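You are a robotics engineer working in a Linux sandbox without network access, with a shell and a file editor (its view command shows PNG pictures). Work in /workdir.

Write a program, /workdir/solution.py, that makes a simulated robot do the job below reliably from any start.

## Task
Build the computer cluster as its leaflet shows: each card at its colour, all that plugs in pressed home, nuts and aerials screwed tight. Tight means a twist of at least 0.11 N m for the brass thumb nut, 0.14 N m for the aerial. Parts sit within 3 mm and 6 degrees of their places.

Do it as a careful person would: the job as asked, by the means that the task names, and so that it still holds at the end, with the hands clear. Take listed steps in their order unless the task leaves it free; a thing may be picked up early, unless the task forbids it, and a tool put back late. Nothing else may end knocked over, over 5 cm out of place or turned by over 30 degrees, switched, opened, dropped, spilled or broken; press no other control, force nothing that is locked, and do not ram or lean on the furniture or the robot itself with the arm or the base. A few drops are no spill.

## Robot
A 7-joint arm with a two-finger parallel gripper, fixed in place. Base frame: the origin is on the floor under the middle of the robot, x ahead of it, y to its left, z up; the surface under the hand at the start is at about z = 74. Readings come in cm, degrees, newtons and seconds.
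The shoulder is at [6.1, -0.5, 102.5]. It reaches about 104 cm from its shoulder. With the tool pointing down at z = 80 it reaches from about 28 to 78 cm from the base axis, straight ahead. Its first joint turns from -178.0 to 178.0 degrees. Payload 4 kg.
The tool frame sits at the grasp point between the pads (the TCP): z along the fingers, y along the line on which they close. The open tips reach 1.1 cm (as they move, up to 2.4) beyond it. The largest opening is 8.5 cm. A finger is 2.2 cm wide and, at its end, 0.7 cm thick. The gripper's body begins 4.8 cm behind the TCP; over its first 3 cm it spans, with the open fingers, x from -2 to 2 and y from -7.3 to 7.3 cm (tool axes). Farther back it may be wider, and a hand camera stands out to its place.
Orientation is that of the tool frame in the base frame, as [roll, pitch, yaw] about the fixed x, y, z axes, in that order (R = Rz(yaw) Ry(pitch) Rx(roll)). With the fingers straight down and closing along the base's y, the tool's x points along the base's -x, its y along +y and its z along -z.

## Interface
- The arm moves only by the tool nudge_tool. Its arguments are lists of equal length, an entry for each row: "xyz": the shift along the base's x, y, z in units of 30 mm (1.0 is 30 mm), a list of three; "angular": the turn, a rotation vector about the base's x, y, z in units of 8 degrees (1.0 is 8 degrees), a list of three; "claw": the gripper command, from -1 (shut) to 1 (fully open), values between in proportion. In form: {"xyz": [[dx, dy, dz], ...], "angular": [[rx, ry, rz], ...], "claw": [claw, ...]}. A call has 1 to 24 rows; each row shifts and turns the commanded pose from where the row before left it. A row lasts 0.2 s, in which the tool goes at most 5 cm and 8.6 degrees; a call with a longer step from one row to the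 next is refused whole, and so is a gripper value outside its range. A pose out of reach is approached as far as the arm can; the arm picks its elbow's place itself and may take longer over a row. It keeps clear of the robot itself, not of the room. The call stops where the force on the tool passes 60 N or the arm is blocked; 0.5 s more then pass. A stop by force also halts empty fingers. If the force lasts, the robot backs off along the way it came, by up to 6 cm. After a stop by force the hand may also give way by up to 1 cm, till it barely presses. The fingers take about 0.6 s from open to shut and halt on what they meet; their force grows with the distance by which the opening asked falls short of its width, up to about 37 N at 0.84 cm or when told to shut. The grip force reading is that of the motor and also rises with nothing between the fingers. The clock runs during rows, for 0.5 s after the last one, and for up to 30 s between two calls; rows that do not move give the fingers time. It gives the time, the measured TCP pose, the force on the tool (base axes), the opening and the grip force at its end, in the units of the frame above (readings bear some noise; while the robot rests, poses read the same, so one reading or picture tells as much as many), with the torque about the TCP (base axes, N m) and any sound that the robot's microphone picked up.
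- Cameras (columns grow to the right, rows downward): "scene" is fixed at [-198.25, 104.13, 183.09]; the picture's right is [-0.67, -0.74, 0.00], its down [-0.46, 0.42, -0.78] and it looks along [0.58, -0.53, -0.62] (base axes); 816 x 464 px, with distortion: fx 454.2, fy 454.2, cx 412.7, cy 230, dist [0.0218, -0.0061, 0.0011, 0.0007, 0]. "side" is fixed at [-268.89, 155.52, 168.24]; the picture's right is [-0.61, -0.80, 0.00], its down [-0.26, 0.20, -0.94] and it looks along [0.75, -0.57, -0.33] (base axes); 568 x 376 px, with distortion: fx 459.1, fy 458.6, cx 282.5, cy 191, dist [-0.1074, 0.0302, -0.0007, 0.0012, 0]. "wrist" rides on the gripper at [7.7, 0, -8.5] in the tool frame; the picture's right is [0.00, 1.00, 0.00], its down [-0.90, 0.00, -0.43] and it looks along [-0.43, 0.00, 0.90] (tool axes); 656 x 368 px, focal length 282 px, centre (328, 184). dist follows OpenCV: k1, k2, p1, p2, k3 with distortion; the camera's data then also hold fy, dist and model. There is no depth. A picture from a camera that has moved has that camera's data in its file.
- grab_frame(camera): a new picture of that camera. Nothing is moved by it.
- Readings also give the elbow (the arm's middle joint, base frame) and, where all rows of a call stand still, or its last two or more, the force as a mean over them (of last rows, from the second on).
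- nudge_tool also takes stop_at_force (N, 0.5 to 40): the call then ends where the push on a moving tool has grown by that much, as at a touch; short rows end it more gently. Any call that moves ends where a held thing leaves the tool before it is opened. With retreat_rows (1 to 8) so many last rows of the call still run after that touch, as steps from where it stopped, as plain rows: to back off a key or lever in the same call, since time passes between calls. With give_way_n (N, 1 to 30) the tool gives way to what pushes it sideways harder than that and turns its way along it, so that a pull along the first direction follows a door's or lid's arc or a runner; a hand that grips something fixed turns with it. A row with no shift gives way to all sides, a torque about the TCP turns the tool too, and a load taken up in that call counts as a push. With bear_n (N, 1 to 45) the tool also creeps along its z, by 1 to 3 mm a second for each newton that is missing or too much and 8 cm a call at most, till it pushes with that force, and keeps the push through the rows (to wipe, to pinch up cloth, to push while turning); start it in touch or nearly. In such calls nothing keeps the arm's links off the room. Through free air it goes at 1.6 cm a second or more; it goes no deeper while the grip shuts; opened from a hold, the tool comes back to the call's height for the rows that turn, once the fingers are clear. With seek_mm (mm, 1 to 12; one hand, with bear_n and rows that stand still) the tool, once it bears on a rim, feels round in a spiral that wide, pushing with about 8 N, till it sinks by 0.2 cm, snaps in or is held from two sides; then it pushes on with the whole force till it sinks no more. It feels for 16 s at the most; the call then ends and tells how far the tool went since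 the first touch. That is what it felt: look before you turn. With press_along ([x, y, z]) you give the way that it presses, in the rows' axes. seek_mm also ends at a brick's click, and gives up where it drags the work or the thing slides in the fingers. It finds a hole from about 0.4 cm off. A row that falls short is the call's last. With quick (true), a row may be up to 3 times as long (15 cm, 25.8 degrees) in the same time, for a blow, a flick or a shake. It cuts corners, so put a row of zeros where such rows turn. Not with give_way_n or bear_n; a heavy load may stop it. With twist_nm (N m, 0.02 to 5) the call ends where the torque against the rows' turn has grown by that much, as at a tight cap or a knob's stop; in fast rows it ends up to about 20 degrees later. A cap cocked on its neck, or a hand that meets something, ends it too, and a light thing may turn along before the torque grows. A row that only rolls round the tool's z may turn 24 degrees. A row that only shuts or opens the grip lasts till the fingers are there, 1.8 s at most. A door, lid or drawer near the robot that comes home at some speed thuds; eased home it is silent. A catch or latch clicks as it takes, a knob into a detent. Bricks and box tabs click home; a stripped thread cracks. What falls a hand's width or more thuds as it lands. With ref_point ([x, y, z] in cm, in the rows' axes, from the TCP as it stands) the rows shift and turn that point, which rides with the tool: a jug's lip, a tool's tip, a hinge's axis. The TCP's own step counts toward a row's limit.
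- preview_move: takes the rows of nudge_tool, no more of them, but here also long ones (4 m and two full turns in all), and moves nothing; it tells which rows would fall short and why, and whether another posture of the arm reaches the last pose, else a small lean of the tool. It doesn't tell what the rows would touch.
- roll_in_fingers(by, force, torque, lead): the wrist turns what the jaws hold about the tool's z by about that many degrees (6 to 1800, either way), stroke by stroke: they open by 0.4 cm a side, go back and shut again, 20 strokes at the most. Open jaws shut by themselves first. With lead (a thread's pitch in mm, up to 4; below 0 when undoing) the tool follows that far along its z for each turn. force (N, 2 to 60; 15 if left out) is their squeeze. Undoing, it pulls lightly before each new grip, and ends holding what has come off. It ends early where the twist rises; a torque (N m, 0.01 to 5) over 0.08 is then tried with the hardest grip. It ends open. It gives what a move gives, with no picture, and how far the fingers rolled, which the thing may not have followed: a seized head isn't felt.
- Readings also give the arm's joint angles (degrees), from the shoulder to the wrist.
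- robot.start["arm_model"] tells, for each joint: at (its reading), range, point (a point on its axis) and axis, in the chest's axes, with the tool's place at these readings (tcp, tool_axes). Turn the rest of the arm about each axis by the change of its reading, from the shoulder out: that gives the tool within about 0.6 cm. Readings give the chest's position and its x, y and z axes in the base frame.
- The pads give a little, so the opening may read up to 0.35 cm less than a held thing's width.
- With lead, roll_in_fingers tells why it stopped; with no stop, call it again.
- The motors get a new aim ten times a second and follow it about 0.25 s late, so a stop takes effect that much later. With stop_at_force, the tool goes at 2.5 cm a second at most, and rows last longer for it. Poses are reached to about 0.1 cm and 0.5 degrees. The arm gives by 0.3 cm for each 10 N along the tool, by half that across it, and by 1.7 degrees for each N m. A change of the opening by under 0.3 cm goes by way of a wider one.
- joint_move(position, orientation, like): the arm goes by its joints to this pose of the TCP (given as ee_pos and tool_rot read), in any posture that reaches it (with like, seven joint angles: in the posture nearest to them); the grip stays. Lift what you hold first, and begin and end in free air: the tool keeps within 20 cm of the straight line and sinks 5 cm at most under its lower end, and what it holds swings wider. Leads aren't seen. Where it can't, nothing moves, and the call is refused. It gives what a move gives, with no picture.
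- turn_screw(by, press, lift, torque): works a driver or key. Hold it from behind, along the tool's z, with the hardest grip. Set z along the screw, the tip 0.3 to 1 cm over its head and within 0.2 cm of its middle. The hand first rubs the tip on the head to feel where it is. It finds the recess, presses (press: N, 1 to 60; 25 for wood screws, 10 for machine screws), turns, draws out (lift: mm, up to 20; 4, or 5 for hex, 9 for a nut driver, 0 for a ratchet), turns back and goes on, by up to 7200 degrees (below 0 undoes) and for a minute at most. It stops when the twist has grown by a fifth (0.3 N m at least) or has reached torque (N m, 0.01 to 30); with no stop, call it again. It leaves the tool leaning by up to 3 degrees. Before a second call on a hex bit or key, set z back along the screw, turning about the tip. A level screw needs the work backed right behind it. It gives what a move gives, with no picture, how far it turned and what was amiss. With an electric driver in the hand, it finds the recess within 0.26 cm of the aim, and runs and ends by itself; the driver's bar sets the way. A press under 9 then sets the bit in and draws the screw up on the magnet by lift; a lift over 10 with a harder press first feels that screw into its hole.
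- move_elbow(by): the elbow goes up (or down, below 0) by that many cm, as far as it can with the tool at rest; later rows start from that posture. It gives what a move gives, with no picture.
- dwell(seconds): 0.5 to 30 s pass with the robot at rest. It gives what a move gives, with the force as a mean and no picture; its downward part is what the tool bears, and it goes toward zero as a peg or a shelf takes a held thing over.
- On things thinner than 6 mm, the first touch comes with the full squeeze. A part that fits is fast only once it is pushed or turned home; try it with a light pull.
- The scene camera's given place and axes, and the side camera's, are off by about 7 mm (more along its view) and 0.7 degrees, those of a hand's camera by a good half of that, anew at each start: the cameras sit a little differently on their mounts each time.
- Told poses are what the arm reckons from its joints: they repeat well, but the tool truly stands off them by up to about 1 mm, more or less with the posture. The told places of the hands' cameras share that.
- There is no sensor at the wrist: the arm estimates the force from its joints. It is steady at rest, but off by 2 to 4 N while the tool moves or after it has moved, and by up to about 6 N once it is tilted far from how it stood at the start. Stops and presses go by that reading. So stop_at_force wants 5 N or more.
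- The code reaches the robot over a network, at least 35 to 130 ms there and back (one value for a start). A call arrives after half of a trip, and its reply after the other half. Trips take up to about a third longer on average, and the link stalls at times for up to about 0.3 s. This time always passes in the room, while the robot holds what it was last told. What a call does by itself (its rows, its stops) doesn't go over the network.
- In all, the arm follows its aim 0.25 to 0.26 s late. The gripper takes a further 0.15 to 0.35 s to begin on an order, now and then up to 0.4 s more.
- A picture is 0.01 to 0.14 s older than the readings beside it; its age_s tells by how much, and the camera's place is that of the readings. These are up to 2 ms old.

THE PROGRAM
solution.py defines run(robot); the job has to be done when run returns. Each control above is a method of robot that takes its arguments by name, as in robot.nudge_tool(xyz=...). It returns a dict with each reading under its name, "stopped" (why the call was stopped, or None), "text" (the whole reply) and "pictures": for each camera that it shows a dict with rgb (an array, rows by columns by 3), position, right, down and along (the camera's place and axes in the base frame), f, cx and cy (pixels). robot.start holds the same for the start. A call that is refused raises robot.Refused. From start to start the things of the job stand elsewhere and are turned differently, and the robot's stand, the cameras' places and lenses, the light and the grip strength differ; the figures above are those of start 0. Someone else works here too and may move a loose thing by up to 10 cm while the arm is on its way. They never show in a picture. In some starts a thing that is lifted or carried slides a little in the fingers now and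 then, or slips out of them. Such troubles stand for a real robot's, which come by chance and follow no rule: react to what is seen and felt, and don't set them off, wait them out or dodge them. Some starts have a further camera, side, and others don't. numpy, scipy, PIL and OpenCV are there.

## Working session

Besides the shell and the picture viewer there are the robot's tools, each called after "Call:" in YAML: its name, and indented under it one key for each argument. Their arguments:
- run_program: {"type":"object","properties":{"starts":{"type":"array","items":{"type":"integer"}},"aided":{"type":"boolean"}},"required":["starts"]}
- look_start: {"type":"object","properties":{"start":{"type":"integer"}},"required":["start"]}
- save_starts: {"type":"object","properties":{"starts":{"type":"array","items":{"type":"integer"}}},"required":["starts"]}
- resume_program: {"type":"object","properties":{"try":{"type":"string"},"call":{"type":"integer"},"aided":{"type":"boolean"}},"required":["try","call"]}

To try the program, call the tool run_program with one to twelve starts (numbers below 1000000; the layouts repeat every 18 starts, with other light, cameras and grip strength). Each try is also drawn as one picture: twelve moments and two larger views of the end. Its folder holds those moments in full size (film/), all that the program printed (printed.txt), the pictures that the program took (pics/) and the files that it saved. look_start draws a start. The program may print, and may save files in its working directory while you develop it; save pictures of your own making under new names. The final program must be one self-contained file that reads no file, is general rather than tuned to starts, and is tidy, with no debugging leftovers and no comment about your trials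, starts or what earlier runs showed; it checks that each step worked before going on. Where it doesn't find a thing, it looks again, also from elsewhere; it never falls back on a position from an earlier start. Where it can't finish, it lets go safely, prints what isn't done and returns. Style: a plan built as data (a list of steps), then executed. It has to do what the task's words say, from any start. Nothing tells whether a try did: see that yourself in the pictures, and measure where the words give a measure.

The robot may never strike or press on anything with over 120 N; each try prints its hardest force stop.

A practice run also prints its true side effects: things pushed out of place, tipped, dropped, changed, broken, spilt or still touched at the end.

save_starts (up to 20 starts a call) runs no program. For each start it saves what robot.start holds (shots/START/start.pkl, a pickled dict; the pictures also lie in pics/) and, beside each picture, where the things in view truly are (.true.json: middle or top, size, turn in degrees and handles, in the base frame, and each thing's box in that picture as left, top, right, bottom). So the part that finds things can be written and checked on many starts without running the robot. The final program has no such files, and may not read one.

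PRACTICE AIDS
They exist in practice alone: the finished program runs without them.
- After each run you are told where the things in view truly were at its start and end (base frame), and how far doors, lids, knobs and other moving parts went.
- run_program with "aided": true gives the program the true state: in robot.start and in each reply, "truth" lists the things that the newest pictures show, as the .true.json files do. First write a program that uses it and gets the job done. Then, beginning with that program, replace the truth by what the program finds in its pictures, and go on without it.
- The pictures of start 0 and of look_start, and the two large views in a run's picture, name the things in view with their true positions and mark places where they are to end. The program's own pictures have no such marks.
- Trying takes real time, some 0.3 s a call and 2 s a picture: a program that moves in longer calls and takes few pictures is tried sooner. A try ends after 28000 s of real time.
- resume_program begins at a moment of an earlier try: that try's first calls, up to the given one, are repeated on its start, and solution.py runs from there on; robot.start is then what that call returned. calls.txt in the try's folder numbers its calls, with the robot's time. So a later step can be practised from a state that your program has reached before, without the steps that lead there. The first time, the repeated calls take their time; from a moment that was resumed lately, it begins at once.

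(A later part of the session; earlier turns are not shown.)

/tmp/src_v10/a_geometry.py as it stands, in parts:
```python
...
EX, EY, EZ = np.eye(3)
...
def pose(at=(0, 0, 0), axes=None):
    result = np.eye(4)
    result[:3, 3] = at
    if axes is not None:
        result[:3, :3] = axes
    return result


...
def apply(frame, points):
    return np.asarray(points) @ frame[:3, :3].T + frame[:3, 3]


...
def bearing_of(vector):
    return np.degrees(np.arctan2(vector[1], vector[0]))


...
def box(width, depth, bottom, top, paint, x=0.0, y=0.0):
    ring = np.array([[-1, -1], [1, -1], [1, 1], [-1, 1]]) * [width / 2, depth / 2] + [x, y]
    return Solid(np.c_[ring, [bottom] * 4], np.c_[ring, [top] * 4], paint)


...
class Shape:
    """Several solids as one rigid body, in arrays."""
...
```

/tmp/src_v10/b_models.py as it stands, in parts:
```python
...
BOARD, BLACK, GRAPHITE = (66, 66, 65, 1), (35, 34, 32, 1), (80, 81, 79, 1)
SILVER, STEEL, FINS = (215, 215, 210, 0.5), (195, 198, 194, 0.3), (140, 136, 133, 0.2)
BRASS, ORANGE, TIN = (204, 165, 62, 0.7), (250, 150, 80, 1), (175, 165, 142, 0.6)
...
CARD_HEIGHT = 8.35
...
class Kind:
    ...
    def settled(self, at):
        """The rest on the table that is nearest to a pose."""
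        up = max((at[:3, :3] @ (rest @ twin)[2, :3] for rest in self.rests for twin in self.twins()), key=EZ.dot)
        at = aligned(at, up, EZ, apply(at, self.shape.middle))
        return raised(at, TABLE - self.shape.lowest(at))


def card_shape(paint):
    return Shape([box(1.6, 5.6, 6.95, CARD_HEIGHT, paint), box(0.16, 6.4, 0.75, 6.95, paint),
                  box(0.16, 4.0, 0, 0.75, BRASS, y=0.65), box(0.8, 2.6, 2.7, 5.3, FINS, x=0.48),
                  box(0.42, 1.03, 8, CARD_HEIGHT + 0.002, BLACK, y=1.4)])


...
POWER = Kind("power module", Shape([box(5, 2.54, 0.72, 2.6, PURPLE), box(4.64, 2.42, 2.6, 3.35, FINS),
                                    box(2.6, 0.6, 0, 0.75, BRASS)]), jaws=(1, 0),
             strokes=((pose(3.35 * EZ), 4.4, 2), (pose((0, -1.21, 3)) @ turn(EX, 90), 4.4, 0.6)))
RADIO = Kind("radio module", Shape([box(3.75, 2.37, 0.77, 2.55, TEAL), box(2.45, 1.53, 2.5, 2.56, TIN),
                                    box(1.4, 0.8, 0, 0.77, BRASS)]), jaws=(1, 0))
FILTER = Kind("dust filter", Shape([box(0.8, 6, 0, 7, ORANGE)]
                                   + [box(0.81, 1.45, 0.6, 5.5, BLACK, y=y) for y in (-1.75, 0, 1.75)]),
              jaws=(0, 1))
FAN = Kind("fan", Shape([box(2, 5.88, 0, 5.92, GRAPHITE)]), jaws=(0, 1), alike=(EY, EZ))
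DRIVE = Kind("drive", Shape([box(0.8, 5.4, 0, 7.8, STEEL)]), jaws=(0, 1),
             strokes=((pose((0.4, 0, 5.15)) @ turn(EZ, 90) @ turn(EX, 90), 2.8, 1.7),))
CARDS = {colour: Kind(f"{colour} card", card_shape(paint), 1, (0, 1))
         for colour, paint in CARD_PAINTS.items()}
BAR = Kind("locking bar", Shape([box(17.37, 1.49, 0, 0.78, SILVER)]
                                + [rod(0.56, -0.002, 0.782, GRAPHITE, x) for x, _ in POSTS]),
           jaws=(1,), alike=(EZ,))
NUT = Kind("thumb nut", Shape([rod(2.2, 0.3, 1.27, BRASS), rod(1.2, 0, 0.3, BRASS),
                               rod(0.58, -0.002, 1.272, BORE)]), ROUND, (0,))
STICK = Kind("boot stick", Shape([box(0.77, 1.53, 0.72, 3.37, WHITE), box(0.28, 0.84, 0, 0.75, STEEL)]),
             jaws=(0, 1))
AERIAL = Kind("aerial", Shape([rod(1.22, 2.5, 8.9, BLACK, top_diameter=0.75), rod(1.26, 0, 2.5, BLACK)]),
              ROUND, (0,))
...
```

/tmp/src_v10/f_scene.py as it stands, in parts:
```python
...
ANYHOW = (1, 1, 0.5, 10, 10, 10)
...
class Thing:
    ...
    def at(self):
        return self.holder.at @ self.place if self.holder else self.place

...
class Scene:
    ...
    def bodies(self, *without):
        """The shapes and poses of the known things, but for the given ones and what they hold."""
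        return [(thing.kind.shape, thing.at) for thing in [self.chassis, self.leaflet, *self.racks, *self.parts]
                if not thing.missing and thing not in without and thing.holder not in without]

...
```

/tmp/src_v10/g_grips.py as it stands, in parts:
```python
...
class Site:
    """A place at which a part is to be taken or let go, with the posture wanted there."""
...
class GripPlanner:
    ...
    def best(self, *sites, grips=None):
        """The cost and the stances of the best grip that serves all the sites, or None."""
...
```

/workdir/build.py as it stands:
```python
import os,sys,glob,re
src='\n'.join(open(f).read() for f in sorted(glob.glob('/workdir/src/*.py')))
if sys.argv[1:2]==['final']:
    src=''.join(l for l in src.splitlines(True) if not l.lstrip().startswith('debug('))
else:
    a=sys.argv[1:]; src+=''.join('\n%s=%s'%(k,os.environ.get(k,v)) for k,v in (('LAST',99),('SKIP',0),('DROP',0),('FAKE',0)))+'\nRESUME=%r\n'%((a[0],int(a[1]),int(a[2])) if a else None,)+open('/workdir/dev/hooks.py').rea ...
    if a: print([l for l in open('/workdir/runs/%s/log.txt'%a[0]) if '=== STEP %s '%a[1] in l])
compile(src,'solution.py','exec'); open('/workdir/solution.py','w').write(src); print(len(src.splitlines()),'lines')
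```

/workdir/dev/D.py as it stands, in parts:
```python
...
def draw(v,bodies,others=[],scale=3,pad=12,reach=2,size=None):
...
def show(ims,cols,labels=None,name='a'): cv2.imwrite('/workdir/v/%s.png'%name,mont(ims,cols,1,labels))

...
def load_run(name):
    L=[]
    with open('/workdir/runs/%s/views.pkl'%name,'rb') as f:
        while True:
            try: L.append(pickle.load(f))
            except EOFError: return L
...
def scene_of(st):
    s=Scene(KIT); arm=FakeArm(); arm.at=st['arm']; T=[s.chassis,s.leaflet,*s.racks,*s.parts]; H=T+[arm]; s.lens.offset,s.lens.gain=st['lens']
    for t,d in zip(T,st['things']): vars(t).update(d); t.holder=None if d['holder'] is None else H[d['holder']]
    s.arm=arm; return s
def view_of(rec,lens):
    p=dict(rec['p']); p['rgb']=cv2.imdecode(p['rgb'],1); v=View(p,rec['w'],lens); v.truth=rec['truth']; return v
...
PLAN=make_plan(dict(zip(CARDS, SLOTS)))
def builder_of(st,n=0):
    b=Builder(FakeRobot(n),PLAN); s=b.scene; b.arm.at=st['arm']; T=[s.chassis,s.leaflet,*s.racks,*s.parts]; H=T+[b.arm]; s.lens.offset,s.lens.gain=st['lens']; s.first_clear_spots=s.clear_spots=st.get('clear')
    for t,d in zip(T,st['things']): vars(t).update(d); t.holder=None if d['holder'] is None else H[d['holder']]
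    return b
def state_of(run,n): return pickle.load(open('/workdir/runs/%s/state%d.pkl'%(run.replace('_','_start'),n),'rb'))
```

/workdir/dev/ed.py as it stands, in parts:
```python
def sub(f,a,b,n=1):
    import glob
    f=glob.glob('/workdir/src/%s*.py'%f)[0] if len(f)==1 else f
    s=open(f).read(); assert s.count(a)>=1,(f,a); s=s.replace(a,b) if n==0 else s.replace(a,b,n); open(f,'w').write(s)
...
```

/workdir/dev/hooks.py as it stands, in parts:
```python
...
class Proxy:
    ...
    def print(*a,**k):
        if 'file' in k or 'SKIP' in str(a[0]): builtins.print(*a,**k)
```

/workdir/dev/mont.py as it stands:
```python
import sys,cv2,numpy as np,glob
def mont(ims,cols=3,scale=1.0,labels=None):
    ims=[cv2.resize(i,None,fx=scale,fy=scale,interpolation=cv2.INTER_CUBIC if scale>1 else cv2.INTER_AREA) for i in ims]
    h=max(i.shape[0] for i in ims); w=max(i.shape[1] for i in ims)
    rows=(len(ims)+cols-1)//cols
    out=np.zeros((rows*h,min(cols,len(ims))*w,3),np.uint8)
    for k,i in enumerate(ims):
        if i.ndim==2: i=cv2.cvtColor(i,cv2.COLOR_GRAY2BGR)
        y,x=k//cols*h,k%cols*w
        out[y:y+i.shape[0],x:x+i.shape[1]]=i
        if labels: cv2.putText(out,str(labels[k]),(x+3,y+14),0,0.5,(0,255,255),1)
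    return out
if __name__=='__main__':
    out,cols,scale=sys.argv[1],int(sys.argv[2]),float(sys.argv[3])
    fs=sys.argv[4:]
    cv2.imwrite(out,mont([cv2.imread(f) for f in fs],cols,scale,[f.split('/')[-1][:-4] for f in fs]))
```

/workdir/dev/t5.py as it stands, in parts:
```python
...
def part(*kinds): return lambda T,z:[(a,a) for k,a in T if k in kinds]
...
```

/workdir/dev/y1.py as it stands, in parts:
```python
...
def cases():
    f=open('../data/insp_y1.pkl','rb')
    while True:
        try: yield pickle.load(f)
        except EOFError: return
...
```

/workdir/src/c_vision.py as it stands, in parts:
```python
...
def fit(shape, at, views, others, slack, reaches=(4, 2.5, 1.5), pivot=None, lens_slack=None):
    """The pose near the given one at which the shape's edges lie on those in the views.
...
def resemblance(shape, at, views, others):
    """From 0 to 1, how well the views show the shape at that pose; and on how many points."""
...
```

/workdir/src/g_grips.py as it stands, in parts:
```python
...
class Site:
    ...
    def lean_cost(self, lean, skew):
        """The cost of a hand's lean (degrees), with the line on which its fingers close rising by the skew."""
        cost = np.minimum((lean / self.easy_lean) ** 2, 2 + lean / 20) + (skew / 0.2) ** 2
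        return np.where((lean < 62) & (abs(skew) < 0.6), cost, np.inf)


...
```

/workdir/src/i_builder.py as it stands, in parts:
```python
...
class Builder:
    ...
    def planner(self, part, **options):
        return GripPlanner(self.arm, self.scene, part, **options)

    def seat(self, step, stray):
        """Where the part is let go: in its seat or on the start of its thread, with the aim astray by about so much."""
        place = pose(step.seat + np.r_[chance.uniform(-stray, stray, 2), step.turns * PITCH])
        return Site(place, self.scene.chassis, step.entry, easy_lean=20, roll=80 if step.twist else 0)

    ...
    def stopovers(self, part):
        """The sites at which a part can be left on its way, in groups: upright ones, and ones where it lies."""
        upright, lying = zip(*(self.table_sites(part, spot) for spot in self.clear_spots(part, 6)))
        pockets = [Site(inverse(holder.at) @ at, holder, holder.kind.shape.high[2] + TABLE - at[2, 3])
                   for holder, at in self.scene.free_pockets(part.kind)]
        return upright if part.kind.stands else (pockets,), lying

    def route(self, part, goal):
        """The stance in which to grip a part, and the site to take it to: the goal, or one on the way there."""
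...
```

```bash
cd /workdir/dev && ./L.sh 024_137 9 10 'plan|inspect|held|before' | cut -c1-150| sed -n 2,22p; sed -n 36,72p ../src/b_models.py; cat > y2.py <<'EOF'
from D import *
L=load_run('024_start137'); st0=state_of('024_137',9)
for r in CARDS['blue'].rests: print(np.round(r[2],2))
for p in (166,173,180,187):
    st=L[p+1]['state']; st['clear']=st0['clear']; b=builder_of(st,137); part=b.scene.parts[9]; goal=b.seat(PLAN[9],0)
    P=b.planner(part); start=Site(part.at)
    print(p,np.round(part.at[2],2),np.round(part.middle,1),'yaw',bearing_of(part.at[:3,2]).round(),'direct',bool(P.best(start,goal)),'settled',bool(P.best(Site(part.kind.settled(part.at)),goal)))
    up,ly=b.stopovers(part); print('  pockets',len(up[0]))
    for sites in ly:
        print('   ',[(np.round(s.at[2,0]).item(),bearing_of(s.at[:3,2]).round().item(),round(c[0].item(),1)) for s in sites if (c:=P.best(s,goal))], [(np.round(s.at[2,0]).item(),bearing_of(s.at[:3,2]).round().item(),round(c[0].item(),1)) for s in sites if (c:=P.best(s,up[0][0]))][:4])
EOF
python y2.py
```

```text
1216 p166 inspect blue card .58 at [36.65 55.74 74.84] [-1. 0 0] d [0. 0 0.] [0 0. 0.] ERR [.15 .04 -.16] yaw18 tilt90/93 [.58 .52 .58 .52]
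1216 p166 plan blue card cost 3.48 w5.6 grip [0. 0. 7.65] lean0 roll-1 open7.4 c0.00 | lean0 roll86 open7.4 c0.10 [-1. 0. 0.] [54.24 44.5]
1247 p169 held blue card .33 d [0. 0. 0.] [0. 0. 0.] ERR [.11 .16 .13] yaw2 tilt90/90
1251 p170 held blue card .30 d [0. 0 0] [0. 0. 0.] ERR [.04 .08 .13] yaw-1 tilt90/90
1253 p170 before blue card [.08 .01 1.73] ERR [.07 .16 .15] yaw2 tilt90/90
1266 p173 inspect blue card .58 at [51.37 47.47 74.91] [-1. 0. -.05] d [0 0 0] [0. 0 0] ERR [.07 .07 .01] yaw-1 tilt93/93 [.58]
1266 p173 plan blue card cost 3.59 w5.6 grip [0. 0. 7.65] lean3 roll84 open7.4 c0.10 | lean0 roll-90 open7.4 c0.11 [-1. 0. 0.] [46.86 51.88]
1298 p176 held blue card .28 d [0. 0. 0.] [0. 0. 0.] ERR [.04 .06 .13] yaw-63 tilt90/90
1304 p177 held blue card .23 d [0. 0 0] [0 0 0] ERR [.1 .06 .18] yaw32 tilt90/90
1305 p177 before blue card [-.03 0 1.72] ERR [.09 .03 .16] yaw-10 tilt90/90
1319 p180 inspect blue card .54 at [49.88 48.92 74.94] [-1. 0 -.04] d [0 0 0] [0. 0 0] ERR [.08 .12 .04] yaw0 tilt92/93 [.54]
1319 p180 plan blue card cost 10.37 w5.6 grip [-.09 0. 6.87] lean47 roll109 open7.4 c1.98 | lean49 roll56 open7.4 c5.54 [0. .38 .93] [51.92 49.59]
1363 p183 held blue card .48 d [0. 0 0.] [-.1 0 -.1] ERR [.06 .18 .03] yaw-1 tilt22/22
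1368 p184 held blue card .34 d [0 0. 0] [.1 0. .1] ERR [-.01 .12 0] yaw-1 tilt22/22
1369 p184 before blue card [-.04 0 1.71] ERR [0 .17 .09] yaw-1 tilt22/22
1386 p187 inspect blue card .62 at [54.41 45.12 74.95] [-1. 0 -.05] d [0 0. 0] [0. 0 0.] ERR [.11 .12 .05] yaw2 tilt93/93 [.62]
1386 p187 plan blue card cost 3.56 w5.6 grip [0. 0. 7.65] lean3 roll61 open7.4 c0.06 | lean0 roll-94 open7.4 c0.12 [-1. 0. 0.] [54.24 44.5]
1417 p190 held blue card .33 d [0. 0. 0.] [0. 0. 0.] ERR [.03 .19 .12] yaw23 tilt90/89
1421 p191 held blue card .33 d [0. 0. 0] [0. 0. 0.] ERR [.04 .19 .07] yaw-22 tilt90/89
1423 p191 before blue card [-.07 -.04 1.7] ERR [.02 .21 .05] yaw-22 tilt90/89
1437 p194 inspect blue card .57 at [51.31 47.44 74.92] [-1. 0. -.05] d [0 0 0] [0. 0 0] ERR [.11 .14 .02] yaw-3 tilt93/93 [.57]
    marks: tuple = ()       # (point, paint, weight) by which to spot it, if not by its shape

    def twins(self, step=15):
        """The turns about z that leave the thing as it is."""
        return [turn(EZ, angle) for angle in range(0, 360, 360 // self.symmetry if self.symmetry else step)]

    @property
    def stands(self):
        """Whether its foot is wide enough to leave it upright on the table."""
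        corners = self.shape.corners.reshape(-1, 3)
        return np.ptp(corners[corners[:, 2] < 0.01, :2], axis=0).min() > 0.13 * self.shape.high[2]

    @cached_property
    def rests(self):
        """The poses in which it can rest on level ground, upright first."""
        if not self.jaws:
            return [pose()]
        planes = ConvexHull(self.shape.corners.reshape(-1, 3)).equations
        weight = self.shape.middle * 0.7 + self.shape.solids[0].corners.mean(0) * 0.3
        downs, rests = [-EZ, *self.alike], [pose()]
        for down, offset in zip(planes[:, :3], planes[:, 3]):
            foot = weight - down * (weight @ down + offset)
            known = max((apply(twin, downs) @ down).max() for twin in self.twins())
            if (planes[:, :3] @ foot + planes[:, 3]).max() < 1e-6 and known < 0.98:
                tip = Rotation.align_vectors(-EZ, down)[0].as_matrix()
                downs.append(down)
                rests.append(pose(-tip @ foot, tip))
        return rests

    def settled(self, at):
        """The rest on the table that is nearest to a pose."""
        up = max((at[:3, :3] @ (rest @ twin)[2, :3] for rest in self.rests for twin in self.twins()), key=EZ.dot)
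        at = aligned(at, up, EZ, apply(at, self.shape.middle))
        return raised(at, TABLE - self.shape.lowest(at))


def card_shape(paint):
[0. 0. 1. 0.]
[0.   0.38 0.93 0.51]
[0.  1.  0.  3.2]
[ 0.    0.   -1.    8.35]
[0.99 0.   0.1  0.08]
[-1.    0.    0.    0.88]
[-0.  -1.   0.   3.2]
166 [-1.   -0.   -0.   74.88] [36.7 55.7 74.8] yaw 60.0 direct False settled False
  pockets 4
    [(1.0, 180.0, 8.4), (1.0, -135.0, 8.4), (1.0, -90.0, 8.4), (1.0, -45.0, 7.7), (1.0, 135.0, 8.5), (-1.0, 135.0, 11.1), (-1.0, -45.0, 11.3), (0.0, -90.0, 3.5), (0.0, -45.0, 3.6), (0.0, -0.0, 4.4), (0.0, 90.0, 4.4), (0.0, 135.0, 3.6), (0.0, 180.0, 3.5), (0.0, -135.0, 3.4)] [(1.0, 180.0, 6.2), (1.0, -135.0, 6.6), (1.0, -90.0, 6.2), (1.0, -45.0, 6.3)]
    [(1.0, 180.0, 8.5), (1.0, -135.0, 8.4), (1.0, -90.0, 8.4), (1.0, -45.0, 7.7), (1.0, 135.0, 8.5), (-1.0, -45.0, 8.6), (0.0, -45.0, 9.3), (0.0, -45.0, 9.8), (0.0, -90.0, 3.5), (0.0, -45.0, 3.5), (0.0, -0.0, 4.4), (0.0, 90.0, 4.4), (0.0, 135.0, 3.6), (0.0, 180.0, 3.5), (0.0, -135.0, 3.4)] [(1.0, 180.0, 6.2), (1.0, -90.0, 6.2), (1.0, -45.0, 6.1), (0.0, 135.0, 4.8)]
    [(1.0, 180.0, 8.6), (1.0, -135.0, 8.4), (1.0, -90.0, 8.4), (1.0, -45.0, 8.5), (1.0, 135.0, 7.7), (-1.0, 135.0, 8.6), (0.0, -90.0, 9.5), (0.0, 135.0, 9.4), (0.0, 135.0, 9.7), (0.0, -90.0, 3.5), (0.0, -45.0, 3.6), (0.0, -0.0, 4.4), (0.0, 90.0, 4.4), (0.0, 135.0, 3.6), (0.0, 180.0, 3.5), (0.0, -135.0, 3.4)] [(1.0, 180.0, 6.7), (1.0, -90.0, 6.4), (1.0, -45.0, 6.3), (1.0, 135.0, 6.1)]
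    [(1.0, 180.0, 7.6), (1.0, -135.0, 7.6), (1.0, -90.0, 7.8), (1.0, 135.0, 7.8), (-1.0, 135.0, 8.7), (-1.0, -135.0, 8.5), (-1.0, -90.0, 9.3), (0.0, -90.0, 9.3), (0.0, 135.0, 9.3), (0.0, 180.0, 9.3), (0.0, -135.0, 9.2), (0.0, 135.0, 11.9), (0.0, -90.0, 3.5), (0.0, -45.0, 6.9), (0.0, -0.0, 7.1), (0.0, 90.0, 7.0), (0.0, 135.0, 3.5), (0.0, 180.0, 3.5), (0.0, -135.0, 3.4)] [(1.0, 180.0, 6.1), (1.0, -135.0, 6.1), (1.0, -90.0, 6.2), (1.0, 135.0, 6.2)]
    [(1.0, 180.0, 8.6), (1.0, -135.0, 8.4), (1.0, -90.0, 8.5), (1.0, -45.0, 7.7), (1.0, 135.0, 8.6), (-1.0, -45.0, 8.6), (0.0, -45.0, 9.3), (0.0, -45.0, 9.8), (0.0, -90.0, 3.5), (0.0, -45.0, 3.5), (0.0, -0.0, 4.3), (0.0, 90.0, 4.9), (0.0, 135.0, 3.6), (0.0, 180.0, 3.5), (0.0, -135.0, 3.4)] [(1.0, 180.0, 6.4), (1.0, -90.0, 6.9), (1.0, -45.0, 6.1), (0.0, 180.0, 5.0)]
    [(1.0, -45.0, 8.6), (1.0, 135.0, 8.4), (-1.0, 135.0, 9.0), (-1.0, -45.0, 13.3), (0.0, -45.0, 9.4), (0.0, 135.0, 9.4), (0.0, -45.0, 10.0), (0.0, -90.0, 3.5), (0.0, -45.0, 3.5), (0.0, -0.0, 3.7), (0.0, 45.0, 6.6), (0.0, 90.0, 3.8), (0.0, 135.0, 3.6), (0.0, 180.0, 3.5), (0.0, -135.0, 3.4)] [(1.0, -45.0, 6.5), (1.0, 135.0, 7.1), (0.0, 90.0, 7.6), (0.0, 135.0, 4.5)]
173 [-1.    0.   -0.05 75.14] [51.4 47.5 74.9] yaw 135.0 direct False settled True
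  pockets 4
    [(1.0, 180.0, 8.4), (1.0, -135.0, 8.4), (1.0, -90.0, 8.4), (1.0, -45.0, 7.7), (1.0, 135.0, 8.5), (-1.0, 135.0, 11.1), (-1.0, -45.0, 11.3), (0.0, -90.0, 3.5), (0.0, -45.0, 3.6), (0.0, -0.0, 4.4), (0.0, 90.0, 4.4), (0.0, 135.0, 3.6), (0.0, 180.0, 3.5), (0.0, -135.0, 3.4)] [(1.0, 180.0, 6.2), (1.0, -135.0, 6.6), (1.0, -90.0, 6.2), (1.0, -45.0, 6.3)]
    [(1.0, 180.0, 8.5), (1.0, -135.0, 8.4), (1.0, -90.0, 8.4), (1.0, -45.0, 7.7), (1.0, 135.0, 8.5), (-1.0, -45.0, 8.6), (0.0, -45.0, 9.3), (0.0, -45.0, 9.8), (0.0, -90.0, 3.5), (0.0, -45.0, 3.5), (0.0, -0.0, 4.4), (0.0, 90.0, 4.4), (0.0, 135.0, 3.6), (0.0, 180.0, 3.5), (0.0, -135.0, 3.4)] [(1.0, 180.0, 6.2), (1.0, -90.0, 6.2), (1.0, -45.0, 6.1), (0.0, 135.0, 4.8)]
    [(1.0, 180.0, 8.6), (1.0, -135.0, 8.4), (1.0, -90.0, 8.4), (1.0, -45.0, 8.5), (1.0, 135.0, 7.7), (-1.0, 135.0, 8.6), (0.0, -90.0, 9.5), (0.0, 135.0, 9.4), (0.0, 135.0, 9.7), (0.0, -90.0, 3.5), (0.0, -45.0, 3.6), (0.0, -0.0, 4.4), (0.0, 90.0, 4.4), (0.0, 135.0, 3.6), (0.0, 180.0, 3.5), (0.0, -135.0, 3.4)] [(1.0, 180.0, 6.7), (1.0, -90.0, 6.4), (1.0, -45.0, 6.3), (1.0, 135.0, 6.1)]
    [(1.0, 180.0, 7.6), (1.0, -135.0, 7.6), (1.0, -90.0, 7.8), (1.0, 135.0, 7.8), (-1.0, 135.0, 8.7), (-1.0, -135.0, 8.5), (-1.0, -90.0, 9.3), (0.0, -90.0, 9.3), (0.0, 135.0, 9.3), (0.0, 180.0, 9.3), (0.0, -135.0, 9.2), (0.0, 135.0, 11.9), (0.0, -90.0, 3.5), (0.0, -45.0, 6.9), (0.0, -0.0, 7.1), (0.0, 90.0, 7.0), (0.0, 135.0, 3.5), (0.0, 180.0, 3.5), (0.0, -135.0, 3.4)] [(1.0, 180.0, 6.1), (1.0, -135.0, 6.1), (1.0, -90.0, 6.2), (1.0, 135.0, 6.2)]
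    [(1.0, 180.0, 8.6), (1.0, -135.0, 8.4), (1.0, -90.0, 8.5), (1.0, -45.0, 7.7), (1.0, 135.0, 8.6), (-1.0, -45.0, 8.6), (0.0, -45.0, 9.3), (0.0, -45.0, 9.8), (0.0, -90.0, 3.5), (0.0, -45.0, 3.5), (0.0, -0.0, 4.3), (0.0, 90.0, 4.9), (0.0, 135.0, 3.6), (0.0, 180.0, 3.5), (0.0, -135.0, 3.4)] [(1.0, 180.0, 6.4), (1.0, -90.0, 6.9), (1.0, -45.0, 6.1), (0.0, 180.0, 5.0)]
    [(1.0, -45.0, 8.6), (1.0, 135.0, 8.4), (-1.0, 135.0, 9.0), (-1.0, -45.0, 13.3), (0.0, -45.0, 9.4), (0.0, 135.0, 9.4), (0.0, -45.0, 10.0), (0.0, -90.0, 3.5), (0.0, -45.0, 3.5), (0.0, -0.0, 3.7), (0.0, 45.0, 6.6), (0.0, 90.0, 3.8), (0.0, 135.0, 3.6), (0.0, 180.0, 3.5), (0.0, -135.0, 3.4)] [(1.0, -45.0, 6.5), (1.0, 135.0, 7.1), (0.0, 90.0, 7.6), (0.0, 135.0, 4.5)]
180 [-1.   -0.   -0.04 75.13] [49.9 48.9 74.9] yaw -45.0 direct False settled True
  pockets 4
    [(1.0, 180.0, 8.4), (1.0, -135.0, 8.4), (1.0, -90.0, 8.4), (1.0, -45.0, 7.7), (1.0, 135.0, 8.5), (-1.0, 135.0, 11.1), (-1.0, -45.0, 11.3), (0.0, -90.0, 3.5), (0.0, -45.0, 3.6), (0.0, -0.0, 4.4), (0.0, 90.0, 4.4), (0.0, 135.0, 3.6), (0.0, 180.0, 3.5), (0.0, -135.0, 3.4)] [(1.0, 180.0, 6.2), (1.0, -135.0, 6.6), (1.0, -90.0, 6.2), (1.0, -45.0, 6.3)]
    [(1.0, 180.0, 8.5), (1.0, -135.0, 8.4), (1.0, -90.0, 8.4), (1.0, -45.0, 7.7), (1.0, 135.0, 8.5), (-1.0, -45.0, 8.6), (0.0, -45.0, 9.3), (0.0, -45.0, 9.8), (0.0, -90.0, 3.5), (0.0, -45.0, 3.5), (0.0, -0.0, 4.4), (0.0, 90.0, 4.4), (0.0, 135.0, 3.6), (0.0, 180.0, 3.5), (0.0, -135.0, 3.4)] [(1.0, 180.0, 6.2), (1.0, -90.0, 6.2), (1.0, -45.0, 6.1), (0.0, 135.0, 4.8)]
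    [(1.0, 180.0, 8.6), (1.0, -135.0, 8.4), (1.0, -90.0, 8.4), (1.0, -45.0, 8.5), (1.0, 135.0, 7.7), (-1.0, 135.0, 8.6), (0.0, -90.0, 9.5), (0.0, 135.0, 9.4), (0.0, 135.0, 9.7), (0.0, -90.0, 3.5), (0.0, -45.0, 3.6), (0.0, -0.0, 4.4), (0.0, 90.0, 4.4), (0.0, 135.0, 3.6), (0.0, 180.0, 3.5), (0.0, -135.0, 3.4)] [(1.0, 180.0, 6.7), (1.0, -90.0, 6.4), (1.0, -45.0, 6.3), (1.0, 135.0, 6.1)]
    [(1.0, 180.0, 7.6), (1.0, -135.0, 7.6), (1.0, -90.0, 7.8), (1.0, 135.0, 7.8), (-1.0, 135.0, 8.7), (-1.0, -135.0, 8.5), (-1.0, -90.0, 9.3), (0.0, -90.0, 9.3), (0.0, 135.0, 9.3), (0.0, 180.0, 9.3), (0.0, -135.0, 9.2), (0.0, 135.0, 11.9), (0.0, -90.0, 3.5), (0.0, -45.0, 6.9), (0.0, -0.0, 7.1), (0.0, 90.0, 7.0), (0.0, 135.0, 3.5), (0.0, 180.0, 3.5), (0.0, -135.0, 3.4)] [(1.0, 180.0, 6.1), (1.0, -135.0, 6.1), (1.0, -90.0, 6.2), (1.0, 135.0, 6.2)]
    [(1.0, 180.0, 8.6), (1.0, -135.0, 8.4), (1.0, -90.0, 8.5), (1.0, -45.0, 7.7), (1.0, 135.0, 8.6), (-1.0, -45.0, 8.6), (0.0, -45.0, 9.3), (0.0, -45.0, 9.8), (0.0, -90.0, 3.5), (0.0, -45.0, 3.5), (0.0, -0.0, 4.3), (0.0, 90.0, 4.9), (0.0, 135.0, 3.6), (0.0, 180.0, 3.5), (0.0, -135.0, 3.4)] [(1.0, 180.0, 6.4), (1.0, -90.0, 6.9), (1.0, -45.0, 6.1), (0.0, 180.0, 5.0)]
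    [(1.0, -45.0, 8.6), (1.0, 135.0, 8.4), (-1.0, 135.0, 9.0), (-1.0, -45.0, 13.3), (0.0, -45.0, 9.4), (0.0, 135.0, 9.4), (0.0, -45.0, 10.0), (0.0, -90.0, 3.5), (0.0, -45.0, 3.5), (0.0, -0.0, 3.7), (0.0, 45.0, 6.6), (0.0, 90.0, 3.8), (0.0, 135.0, 3.6), (0.0, 180.0, 3.5), (0.0, -135.0, 3.4)] [(1.0, -45.0, 6.5), (1.0, 135.0, 7.1), (0.0, 90.0, 7.6), (0.0, 135.0, 4.5)]
187 [-1.   -0.   -0.05 75.19] [54.4 45.1 74.9] yaw -80.0 direct False settled False
  pockets 4
    [(1.0, 180.0, 8.4), (1.0, -135.0, 8.4), (1.0, -90.0, 8.4), (1.0, -45.0, 7.7), (1.0, 135.0, 8.5), (-1.0, 135.0, 11.1), (-1.0, -45.0, 11.3), (0.0, -90.0, 3.5), (0.0, -45.0, 3.6), (0.0, -0.0, 4.4), (0.0, 90.0, 4.4), (0.0, 135.0, 3.6), (0.0, 180.0, 3.5), (0.0, -135.0, 3.4)] [(1.0, 180.0, 6.2), (1.0, -135.0, 6.6), (1.0, -90.0, 6.2), (1.0, -45.0, 6.3)]
    [(1.0, 180.0, 8.5), (1.0, -135.0, 8.4), (1.0, -90.0, 8.4), (1.0, -45.0, 7.7), (1.0, 135.0, 8.5), (-1.0, -45.0, 8.6), (0.0, -45.0, 9.3), (0.0, -45.0, 9.8), (0.0, -90.0, 3.5), (0.0, -45.0, 3.5), (0.0, -0.0, 4.4), (0.0, 90.0, 4.4), (0.0, 135.0, 3.6), (0.0, 180.0, 3.5), (0.0, -135.0, 3.4)] [(1.0, 180.0, 6.2), (1.0, -90.0, 6.2), (1.0, -45.0, 6.1), (0.0, 135.0, 4.8)]
    [(1.0, 180.0, 8.6), (1.0, -135.0, 8.4), (1.0, -90.0, 8.4), (1.0, -45.0, 8.5), (1.0, 135.0, 7.7), (-1.0, 135.0, 8.6), (0.0, -90.0, 9.5), (0.0, 135.0, 9.4), (0.0, 135.0, 9.7), (0.0, -90.0, 3.5), (0.0, -45.0, 3.6), (0.0, -0.0, 4.4), (0.0, 90.0, 4.4), (0.0, 135.0, 3.6), (0.0, 180.0, 3.5), (0.0, -135.0, 3.4)] [(1.0, 180.0, 6.7), (1.0, -90.0, 6.4), (1.0, -45.0, 6.3), (1.0, 135.0, 6.1)]
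    [(1.0, 180.0, 7.6), (1.0, -135.0, 7.6), (1.0, -90.0, 7.8), (1.0, 135.0, 7.8), (-1.0, 135.0, 8.7), (-1.0, -135.0, 8.5), (-1.0, -90.0, 9.3), (0.0, -90.0, 9.3), (0.0, 135.0, 9.3), (0.0, 180.0, 9.3), (0.0, -135.0, 9.2), (0.0, 135.0, 11.9), (0.0, -90.0, 3.5), (0.0, -45.0, 6.9), (0.0, -0.0, 7.1), (0.0, 90.0, 7.0), (0.0, 135.0, 3.5), (0.0, 180.0, 3.5), (0.0, -135.0, 3.4)] [(1.0, 180.0, 6.1), (1.0, -135.0, 6.1), (1.0, -90.0, 6.2), (1.0, 135.0, 6.2)]
    [(1.0, 180.0, 8.6), (1.0, -135.0, 8.4), (1.0, -90.0, 8.5), (1.0, -45.0, 7.7), (1.0, 135.0, 8.6), (-1.0, -45.0, 8.6), (0.0, -45.0, 9.3), (0.0, -45.0, 9.8), (0.0, -90.0, 3.5), (0.0, -45.0, 3.5), (0.0, -0.0, 4.3), (0.0, 90.0, 4.9), (0.0, 135.0, 3.6), (0.0, 180.0, 3.5), (0.0, -135.0, 3.4)] [(1.0, 180.0, 6.4), (1.0, -90.0, 6.9), (1.0, -45.0, 6.1), (0.0, 180.0, 5.0)]
    [(1.0, -45.0, 8.6), (1.0, 135.0, 8.4), (-1.0, 135.0, 9.0), (-1.0, -45.0, 13.3), (0.0, -45.0, 9.4), (0.0, 135.0, 9.4), (0.0, -45.0, 10.0), (0.0, -90.0, 3.5), (0.0, -45.0, 3.5), (0.0, -0.0, 3.7), (0.0, 45.0, 6.6), (0.0, 90.0, 3.8), (0.0, 135.0, 3.6), (0.0, 180.0, 3.5), (0.0, -135.0, 3.4)] [(1.0, -45.0, 6.5), (1.0, 135.0, 7.1), (0.0, 90.0, 7.6), (0.0, 135.0, 4.5)]
```

```bash
cd /workdir/dev && cat > y3.py <<'EOF'
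from D import *
for k in (POWER,RADIO,FILTER,FAN,DRIVE,CARDS['red'],BAR,NUT,STICK,AERIAL):
    out=[]
    for r in k.rests:
        c=apply(r,k.shape.corners.reshape(-1,3)); f=c[c[:,2]<.01,:2]; w=min(cv2.minAreaRect(np.float32(f))[1])
        out.append('%s %.3f %.3f'%(np.round(r[2,:3],2)+0,w/c[:,2].max(),np.ptp(f,axis=0).min()/c[:,2].max()))
    print(k.name,k.stands,' | '.join(out))
EOF
python y3.py
```

```text
power module True [0. 0. 1.] 0.179 0.179 | [0.  0.6 0.8] 0.337 0.337 | [1. 0. 0.] 0.376 0.376 | [0. 1. 0.] 0.740 0.740 | [ 0.  0. -1.] 0.722 0.722
radio module True [0. 0. 1.] 0.313 0.312 | [0. 1. 0.] 0.751 0.751 | [-1.  0.  0.] 0.475 0.475 | [0.   0.7  0.71] 0.375 0.375 | [0.55 0.   0.84] 0.396 0.396 | [ 0.  0. -1.] 0.926 0.926
dust filter False [0. 0. 1.] 0.114 0.114 | [ 0. -1.  0.] 0.133 0.133 | [ 0.  0. -1.] 0.114 0.114 | [1. 0. 0.] 7.407 7.407
fan True [0. 0. 1.] 0.338 0.338 | [-1.  0.  0.] 2.940 2.940
drive False [0. 0. 1.] 0.103 0.103 | [0. 1. 0.] 0.148 0.148 | [-1.  0.  0.] 6.750 6.750 | [ 0.  0. -1.] 0.103 0.103
red card False [0. 0. 1.] 0.019 0.019 | [0.   0.38 0.93] 0.017 0.017 | [0. 1. 0.] 0.025 0.025 | [ 0.  0. -1.] 0.192 0.192 | [0.99 0.   0.1 ] 3.226 3.226 | [-1.  0.  0.] 1.548 1.548 | [ 0. -1.  0.] 0.025 0.025
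locking bar True [0. 0. 1.] 1.905 1.905 | [0. 1. 0.] 0.523 0.523 | [-1.  0.  0.] 0.045 0.045
thumb nut True [0. 0. 1.] 0.911 0.943 | [ 0.97 -0.26  0.  ] 0.268 0.377 | [ 0.  0. -1.] 1.668 1.727
boot stick False [0. 0. 1.] 0.083 0.083 | [0. 1. 0.] 0.503 0.503 | [-1.  0.  0.] 1.987 1.987 | [ 0.  0. -1.] 0.228 0.228
aerial True [0. 0. 1.] 0.137 0.142 | [ 0.71  0.71 -0.04] 0.249 3.591 | [ 0.  0. -1.] 0.081 0.084
```

```bash
cd /workdir/dev && cat > e25.py <<'EOF'
from ed import *
sub('b','''    @property
    def stands(self):
        """Whether its foot is wide enough to leave it upright on the table."""
        corners = self.shape.corners.reshape(-1, 3)
        return np.ptp(corners[corners[:, 2] < 0.01, :2], axis=0).min() > 0.13 * self.shape.high[2]
''','''    def steadiness(self, rest):
        """The width of its foot over its height, when it rests so."""
        corners = apply(rest, self.shape.corners.reshape(-1, 3))
        return np.ptp(corners[corners[:, 2] < 0.01, :2], axis=0).min() / corners[:, 2].max()

    @property
    def stands(self):
        """Whether it can be left upright on the table."""
        return self.steadiness(pose()) > 0.13
''')
sub('b','''        downs, rests = [-EZ, *self.alike], [pose()]
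''','''        downs, rests = [-EZ, *self.alike], []
''')
sub('b','''        return rests
''','''        return [pose()] + [rest for rest in rests if self.steadiness(rest) > 0.09]
''')
sub('g','(lean < 62)','(lean < 65)')
EOF
grep -q steadiness ../src/b_models.py || python e25.py; sed -i '/up,ly=/,$d' y2.py; python y2.py; sed -i 's/start137/start142/; s/024_137/024_142/; s/(166,173,180,187)/(187,194,201,208,215,233,240,247,254)/; s/st,137/st,142/' y2.py; python y2.py | tail -9; cat w3.py | head -40
```

```text
[0. 0. 1. 0.]
[ 0.    0.   -1.    8.35]
[0.99 0.   0.1  0.08]
[-1.    0.    0.    0.88]
166 [-1.   -0.   -0.   74.88] [36.7 55.7 74.8] yaw 60.0 direct False settled False
173 [-1.    0.   -0.05 75.14] [51.4 47.5 74.9] yaw 135.0 direct False settled True
180 [-1.   -0.   -0.04 75.13] [49.9 48.9 74.9] yaw -45.0 direct False settled True
187 [-1.   -0.   -0.05 75.19] [54.4 45.1 74.9] yaw -80.0 direct False settled False
187 [-1.    0.   -0.05 75.21] [38.1 20.5 75. ] yaw 83.0 direct False settled False
194 [-1.    0.   -0.05 75.19] [29.3 39.9 75. ] yaw -89.0 direct False settled False
201 [-1.   -0.   -0.05 75.19] [57.7 26.9 75. ] yaw -135.0 direct True settled True
208 [-1.    0.   -0.05 75.2 ] [30.5 39.3 75. ] yaw -72.0 direct False settled False
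215 [-1.    0.   -0.05 75.16] [57.7 26.9 74.9] yaw -135.0 direct True settled True
233 [-0.98 -0.18  0.04 75.  ] [27.6 36.6 75.1] yaw -25.0 direct False settled False
240 [-1.    0.08 -0.   75.06] [46.3 18.9 75. ] yaw -54.0 direct False settled False
247 [-1.    0.   -0.05 75.19] [57.7 26.7 74.9] yaw -135.0 direct True settled True
254 [-1.    0.   -0.05 75.17] [43.2 22.7 74.9] yaw -37.0 direct False settled False
from D import *
# w3 run step pic partindex : top view map with spots
def topmap(b,part,spots=()):
    s=b.scene; c=s.chassis.middle; K=8; im=np.full((560,900,3),40,np.uint8)
    def px(p): p=np.asarray(p)[...,:2]-c[:2]; return np.int32(np.stack([450+K*p@U[:2],300-K*p@V[:2]],-1))
    sp,room=s.clear_spots
    for q in px(sp[room>0]): cv2.circle(im,tuple(q.tolist()),4,(110,100,80),-1)
    for sh,at in s.bodies():
        for co in apply(at,sh.corners): cv2.polylines(im,[cv2.convexHull(px(co))],True,(255,255,255),1)
    for (m,q,w) in spots: cv2.putText(im,'%.1f/%d'%(m,w),tuple(px(q).tolist()),0,.45,(0,255,255),1); cv2.circle(im,tuple(px(q).tolist()),3,(0,0,255),-1)
    for r in (40,60,78): cv2.circle(im,tuple(px(b.arm.shoulder).tolist()),r*K,(0,120,0),1)
    return im
if __name__=='__main__':
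  ims=[]
  for a in sys.argv[1:]:
    r,n,p,k=a.split(':'); L=load_run(r.replace('_','_start')); st=L[int(p)]['state']; st['clear']=state_of(r,int(n))['clear']; b=builder_of(st,int(r[4:])); part=b.scene.parts[int(k)]
    pl=b.planner(part); ims.append(topmap(b,part,[(m,q,pl.ways_in(q)) for m,q in b.scene.roomy_spots(part,b.arm.shoulder,int(os.environ.get("BRINK",0)))]))
  show(ims,2)
```

```bash
cd /workdir/dev && cat > y4.py <<'EOF'
from y1 import *
def cs(paint,h): return Shape([box(1.6, 5.6, 6.95, CARD_HEIGHT, paint), box(0.16, 6.4, 0.75, 6.95, paint),
                  box(0.16, 4.0, 0, 0.75, BRASS, y=0.65), box(h, 2.6, 2.7, 5.3, FINS, x=0.08+h/2),
                  box(0.42, 1.03, 8, CARD_HEIGHT + 0.002, BLACK, y=1.4)])
R=[];ims=[]
for r,p,i,ok,st,recs in cases():
    if not ok or not 6<=i<=9: continue
    s=scene_of(st); part=s.parts[i]
    if part.at[2,0]<-.5: continue
    V=[view_of(x,s.lens) for x in recs]; O=s.bodies(part); out=[]
    for h in (.4,.52,.65,.8,.95):
        sh=cs(part.kind.shape.solids[0].paint,h); out.append(resemblance(sh,fit(sh,part.at,V,O,ANYHOW,(3,2,1.5)),V,O)[0])
    R.append(out)
    if len(ims)<8 and len(R)%5==0: ims.append(draw(V[1],[(part.kind.shape,part.at)],O,pad=10,size=(325,330)))
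print(len(R),np.mean(R,0)); show(ims,4)
EOF
python y4.py
```

```text
59 [0.563 0.563 0.565 0.567 0.567]
```

View /workdir/v/a.png

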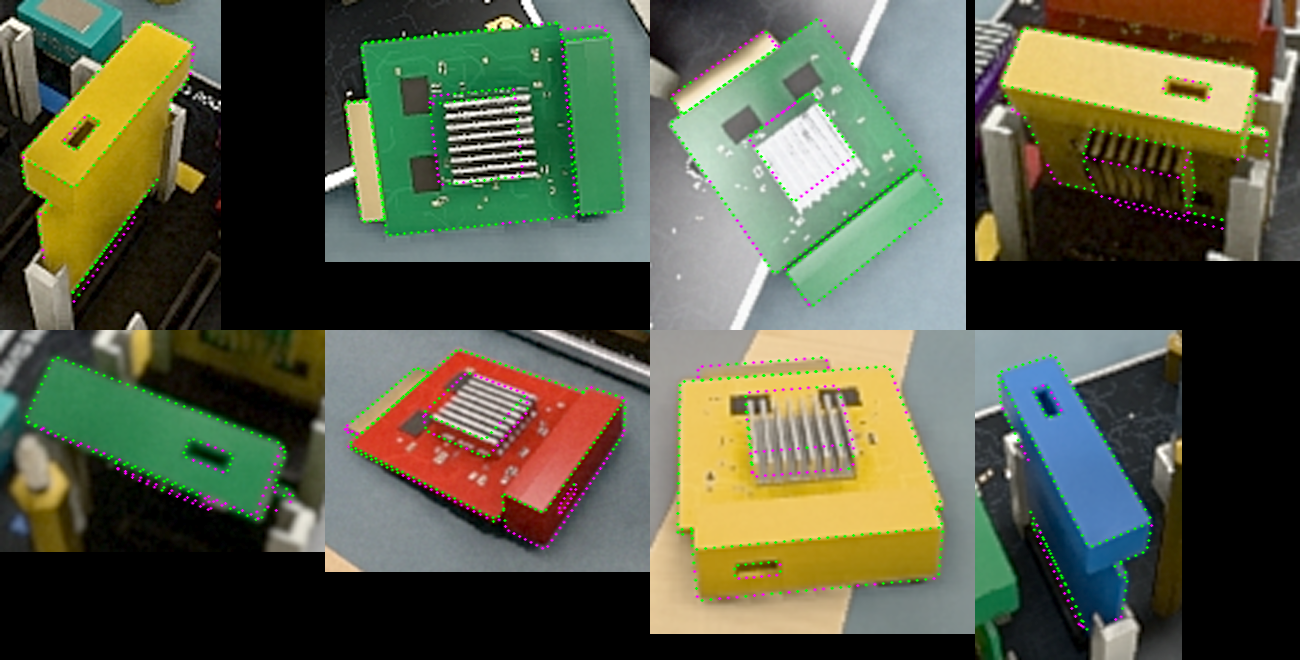

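```bash
cd /workdir/dev && cat > y4.py <<'EOF'
from y1 import *
def cs(paint,h,z0,z1,w=2.6): return Shape([box(1.6, 5.6, 6.95, CARD_HEIGHT, paint), box(0.16, 6.4, 0.75, 6.95, paint),
                  box(0.16, 4.0, 0, 0.75, BRASS, y=0.65), box(h, w, z0, z1, FINS, x=0.08+h/2),
                  box(0.42, 1.03, 8, CARD_HEIGHT + 0.002, BLACK, y=1.4)])
R=[];P=[(.8,2.7,5.3),(.85,3,5.6),(.85,3.2,5.8),(.85,3.3,5.7),(.85,3.4,5.8),(.85,3.4,6),(.85,3.3,5.7,2.4),(.7,3.3,5.7),(1,3.3,5.7)]
for r,p,i,ok,st,recs in cases():
    if not ok or not 6<=i<=9: continue
    s=scene_of(st); part=s.parts[i]
    if part.at[2,0]<.5: continue
    V=[view_of(x,s.lens) for x in recs]; O=s.bodies(part); out=[]
    for h in P:
        sh=cs(part.kind.shape.solids[0].paint,*h); out.append(resemblance(sh,fit(sh,part.at,V,O,ANYHOW,(3,2,1.5)),V,O)[0])
    R.append(out)
print(len(R),np.mean(R,0))
EOF
python y4.py
```

```text
29 [0.567 0.571 0.581 0.577 0.575 0.566 0.575 0.576 0.576]
```

```bash
cd /workdir/dev && cat > e26.py <<'EOF'
from ed import *
sub('b','box(0.8, 2.6, 2.7, 5.3, FINS, x=0.48)','box(0.85, 2.6, 3.2, 5.8, FINS, x=0.505)')
sub('b','weight = self.shape.middle * 0.7 + self.shape.solids[0].corners.mean(0) * 0.3','weight = (self.shape.middle + self.shape.solids[0].corners.mean(0)) / 2')
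EOF
grep -q "3.2, 5.8" ../src/b_models.py || python e26.py; python y3.py; python y2.py | tail -9;  sed -i 's/start142/start137/; s/024_142/024_137/; s/(187,194,201,208,215,233,240,247,254)/(166,173,180,187)/; s/st,142/st,137/' y2.py; cat >> y2.py <<'EOF'
    c,site=b.route(part,goal); print('    ->',site is goal,np.round(site.at[2,:3],2),np.round(site.at[:2,3]),bearing_of(site.at[:3,2]).round(),round(c[0],1))
EOF
python y2.py | tail -8
```

```text
power module True [0. 0. 1.] 0.179 0.179 | [0.  0.6 0.8] 0.337 0.337 | [1. 0. 0.] 0.376 0.376 | [0. 1. 0.] 0.740 0.740 | [ 0.  0. -1.] 0.722 0.722
radio module True [0. 0. 1.] 0.313 0.312 | [0. 1. 0.] 0.751 0.751 | [-1.  0.  0.] 0.475 0.475 | [0.   0.7  0.71] 0.375 0.375 | [0.55 0.   0.84] 0.396 0.396 | [ 0.  0. -1.] 0.926 0.926
dust filter False [0. 0. 1.] 0.114 0.114 | [ 0. -1.  0.] 0.133 0.133 | [ 0.  0. -1.] 0.114 0.114 | [1. 0. 0.] 7.407 7.407
fan True [0. 0. 1.] 0.338 0.338 | [-1.  0.  0.] 2.940 2.940
drive False [0. 0. 1.] 0.103 0.103 | [0. 1. 0.] 0.148 0.148 | [-1.  0.  0.] 6.750 6.750 | [ 0.  0. -1.] 0.103 0.103
red card False [0. 0. 1.] 0.019 0.019 | [0.99 0.   0.1 ] 3.226 3.226 | [-1.    0.   -0.05] 1.530 1.530 | [ 0.  0. -1.] 0.192 0.192
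locking bar True [0. 0. 1.] 1.905 1.905 | [0. 1. 0.] 0.523 0.523
thumb nut True [0. 0. 1.] 0.911 0.943 | [ 0.97 -0.26  0.  ] 0.268 0.377 | [ 0.  0. -1.] 1.668 1.727
boot stick False [0. 0. 1.] 0.083 0.083 | [0. 1. 0.] 0.503 0.503 | [-1.  0.  0.] 1.987 1.987 | [ 0.  0. -1.] 0.228 0.228
aerial True [0. 0. 1.] 0.137 0.142 | [ 0.71  0.71 -0.04] 0.249 3.591
187 [-1.    0.   -0.05 75.21] [38.1 20.5 74.9] yaw 83.0 direct False settled False
194 [-1.    0.   -0.05 75.19] [29.3 39.9 74.9] yaw -89.0 direct False settled False
201 [-1.   -0.   -0.05 75.19] [57.7 26.9 74.9] yaw -135.0 direct True settled True
208 [-1.    0.   -0.05 75.2 ] [30.5 39.3 74.9] yaw -72.0 direct False settled False
215 [-1.    0.   -0.05 75.16] [57.7 26.9 74.9] yaw -135.0 direct True settled True
233 [-0.98 -0.18  0.04 75.  ] [27.6 36.6 75.1] yaw -25.0 direct False settled False
240 [-1.    0.08 -0.   75.06] [46.3 18.9 75. ] yaw -54.0 direct False settled False
247 [-1.    0.   -0.05 75.19] [57.7 26.7 74.9] yaw -135.0 direct True settled True
254 [-1.    0.   -0.05 75.17] [43.2 22.7 74.9] yaw -37.0 direct False settled False
166 [-1.   -0.   -0.   74.88] [36.7 55.7 74.8] yaw 60.0 direct False settled False
    -> False [-1.    0.   -0.05] [42. 56.] -45.0 3.5
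173 [-1.    0.   -0.05 75.14] [51.4 47.5 74.9] yaw 135.0 direct False settled False
    -> False [-1.    0.   -0.05] [42. 56.] -45.0 3.6
180 [-1.   -0.   -0.04 75.13] [49.9 48.9 74.9] yaw -45.0 direct False settled False
    -> False [-1.    0.   -0.05] [42. 56.] -45.0 3.6
187 [-1.   -0.   -0.05 75.19] [54.4 45.1 74.9] yaw -80.0 direct False settled False
    -> False [-1.    0.   -0.05] [42. 56.] -45.0 3.5
```

```bash
cd /workdir && python build.py final && python dev/lint.py; awk 'length>120' solution.py | wc -l; grep -c debug solution.py; wc -l solution.py; cp solution.py /tmp/final_v2.py; rm -rf runs/*/pics
```

```text
2250 lines
['start ']
0
0
2250 solution.py
```

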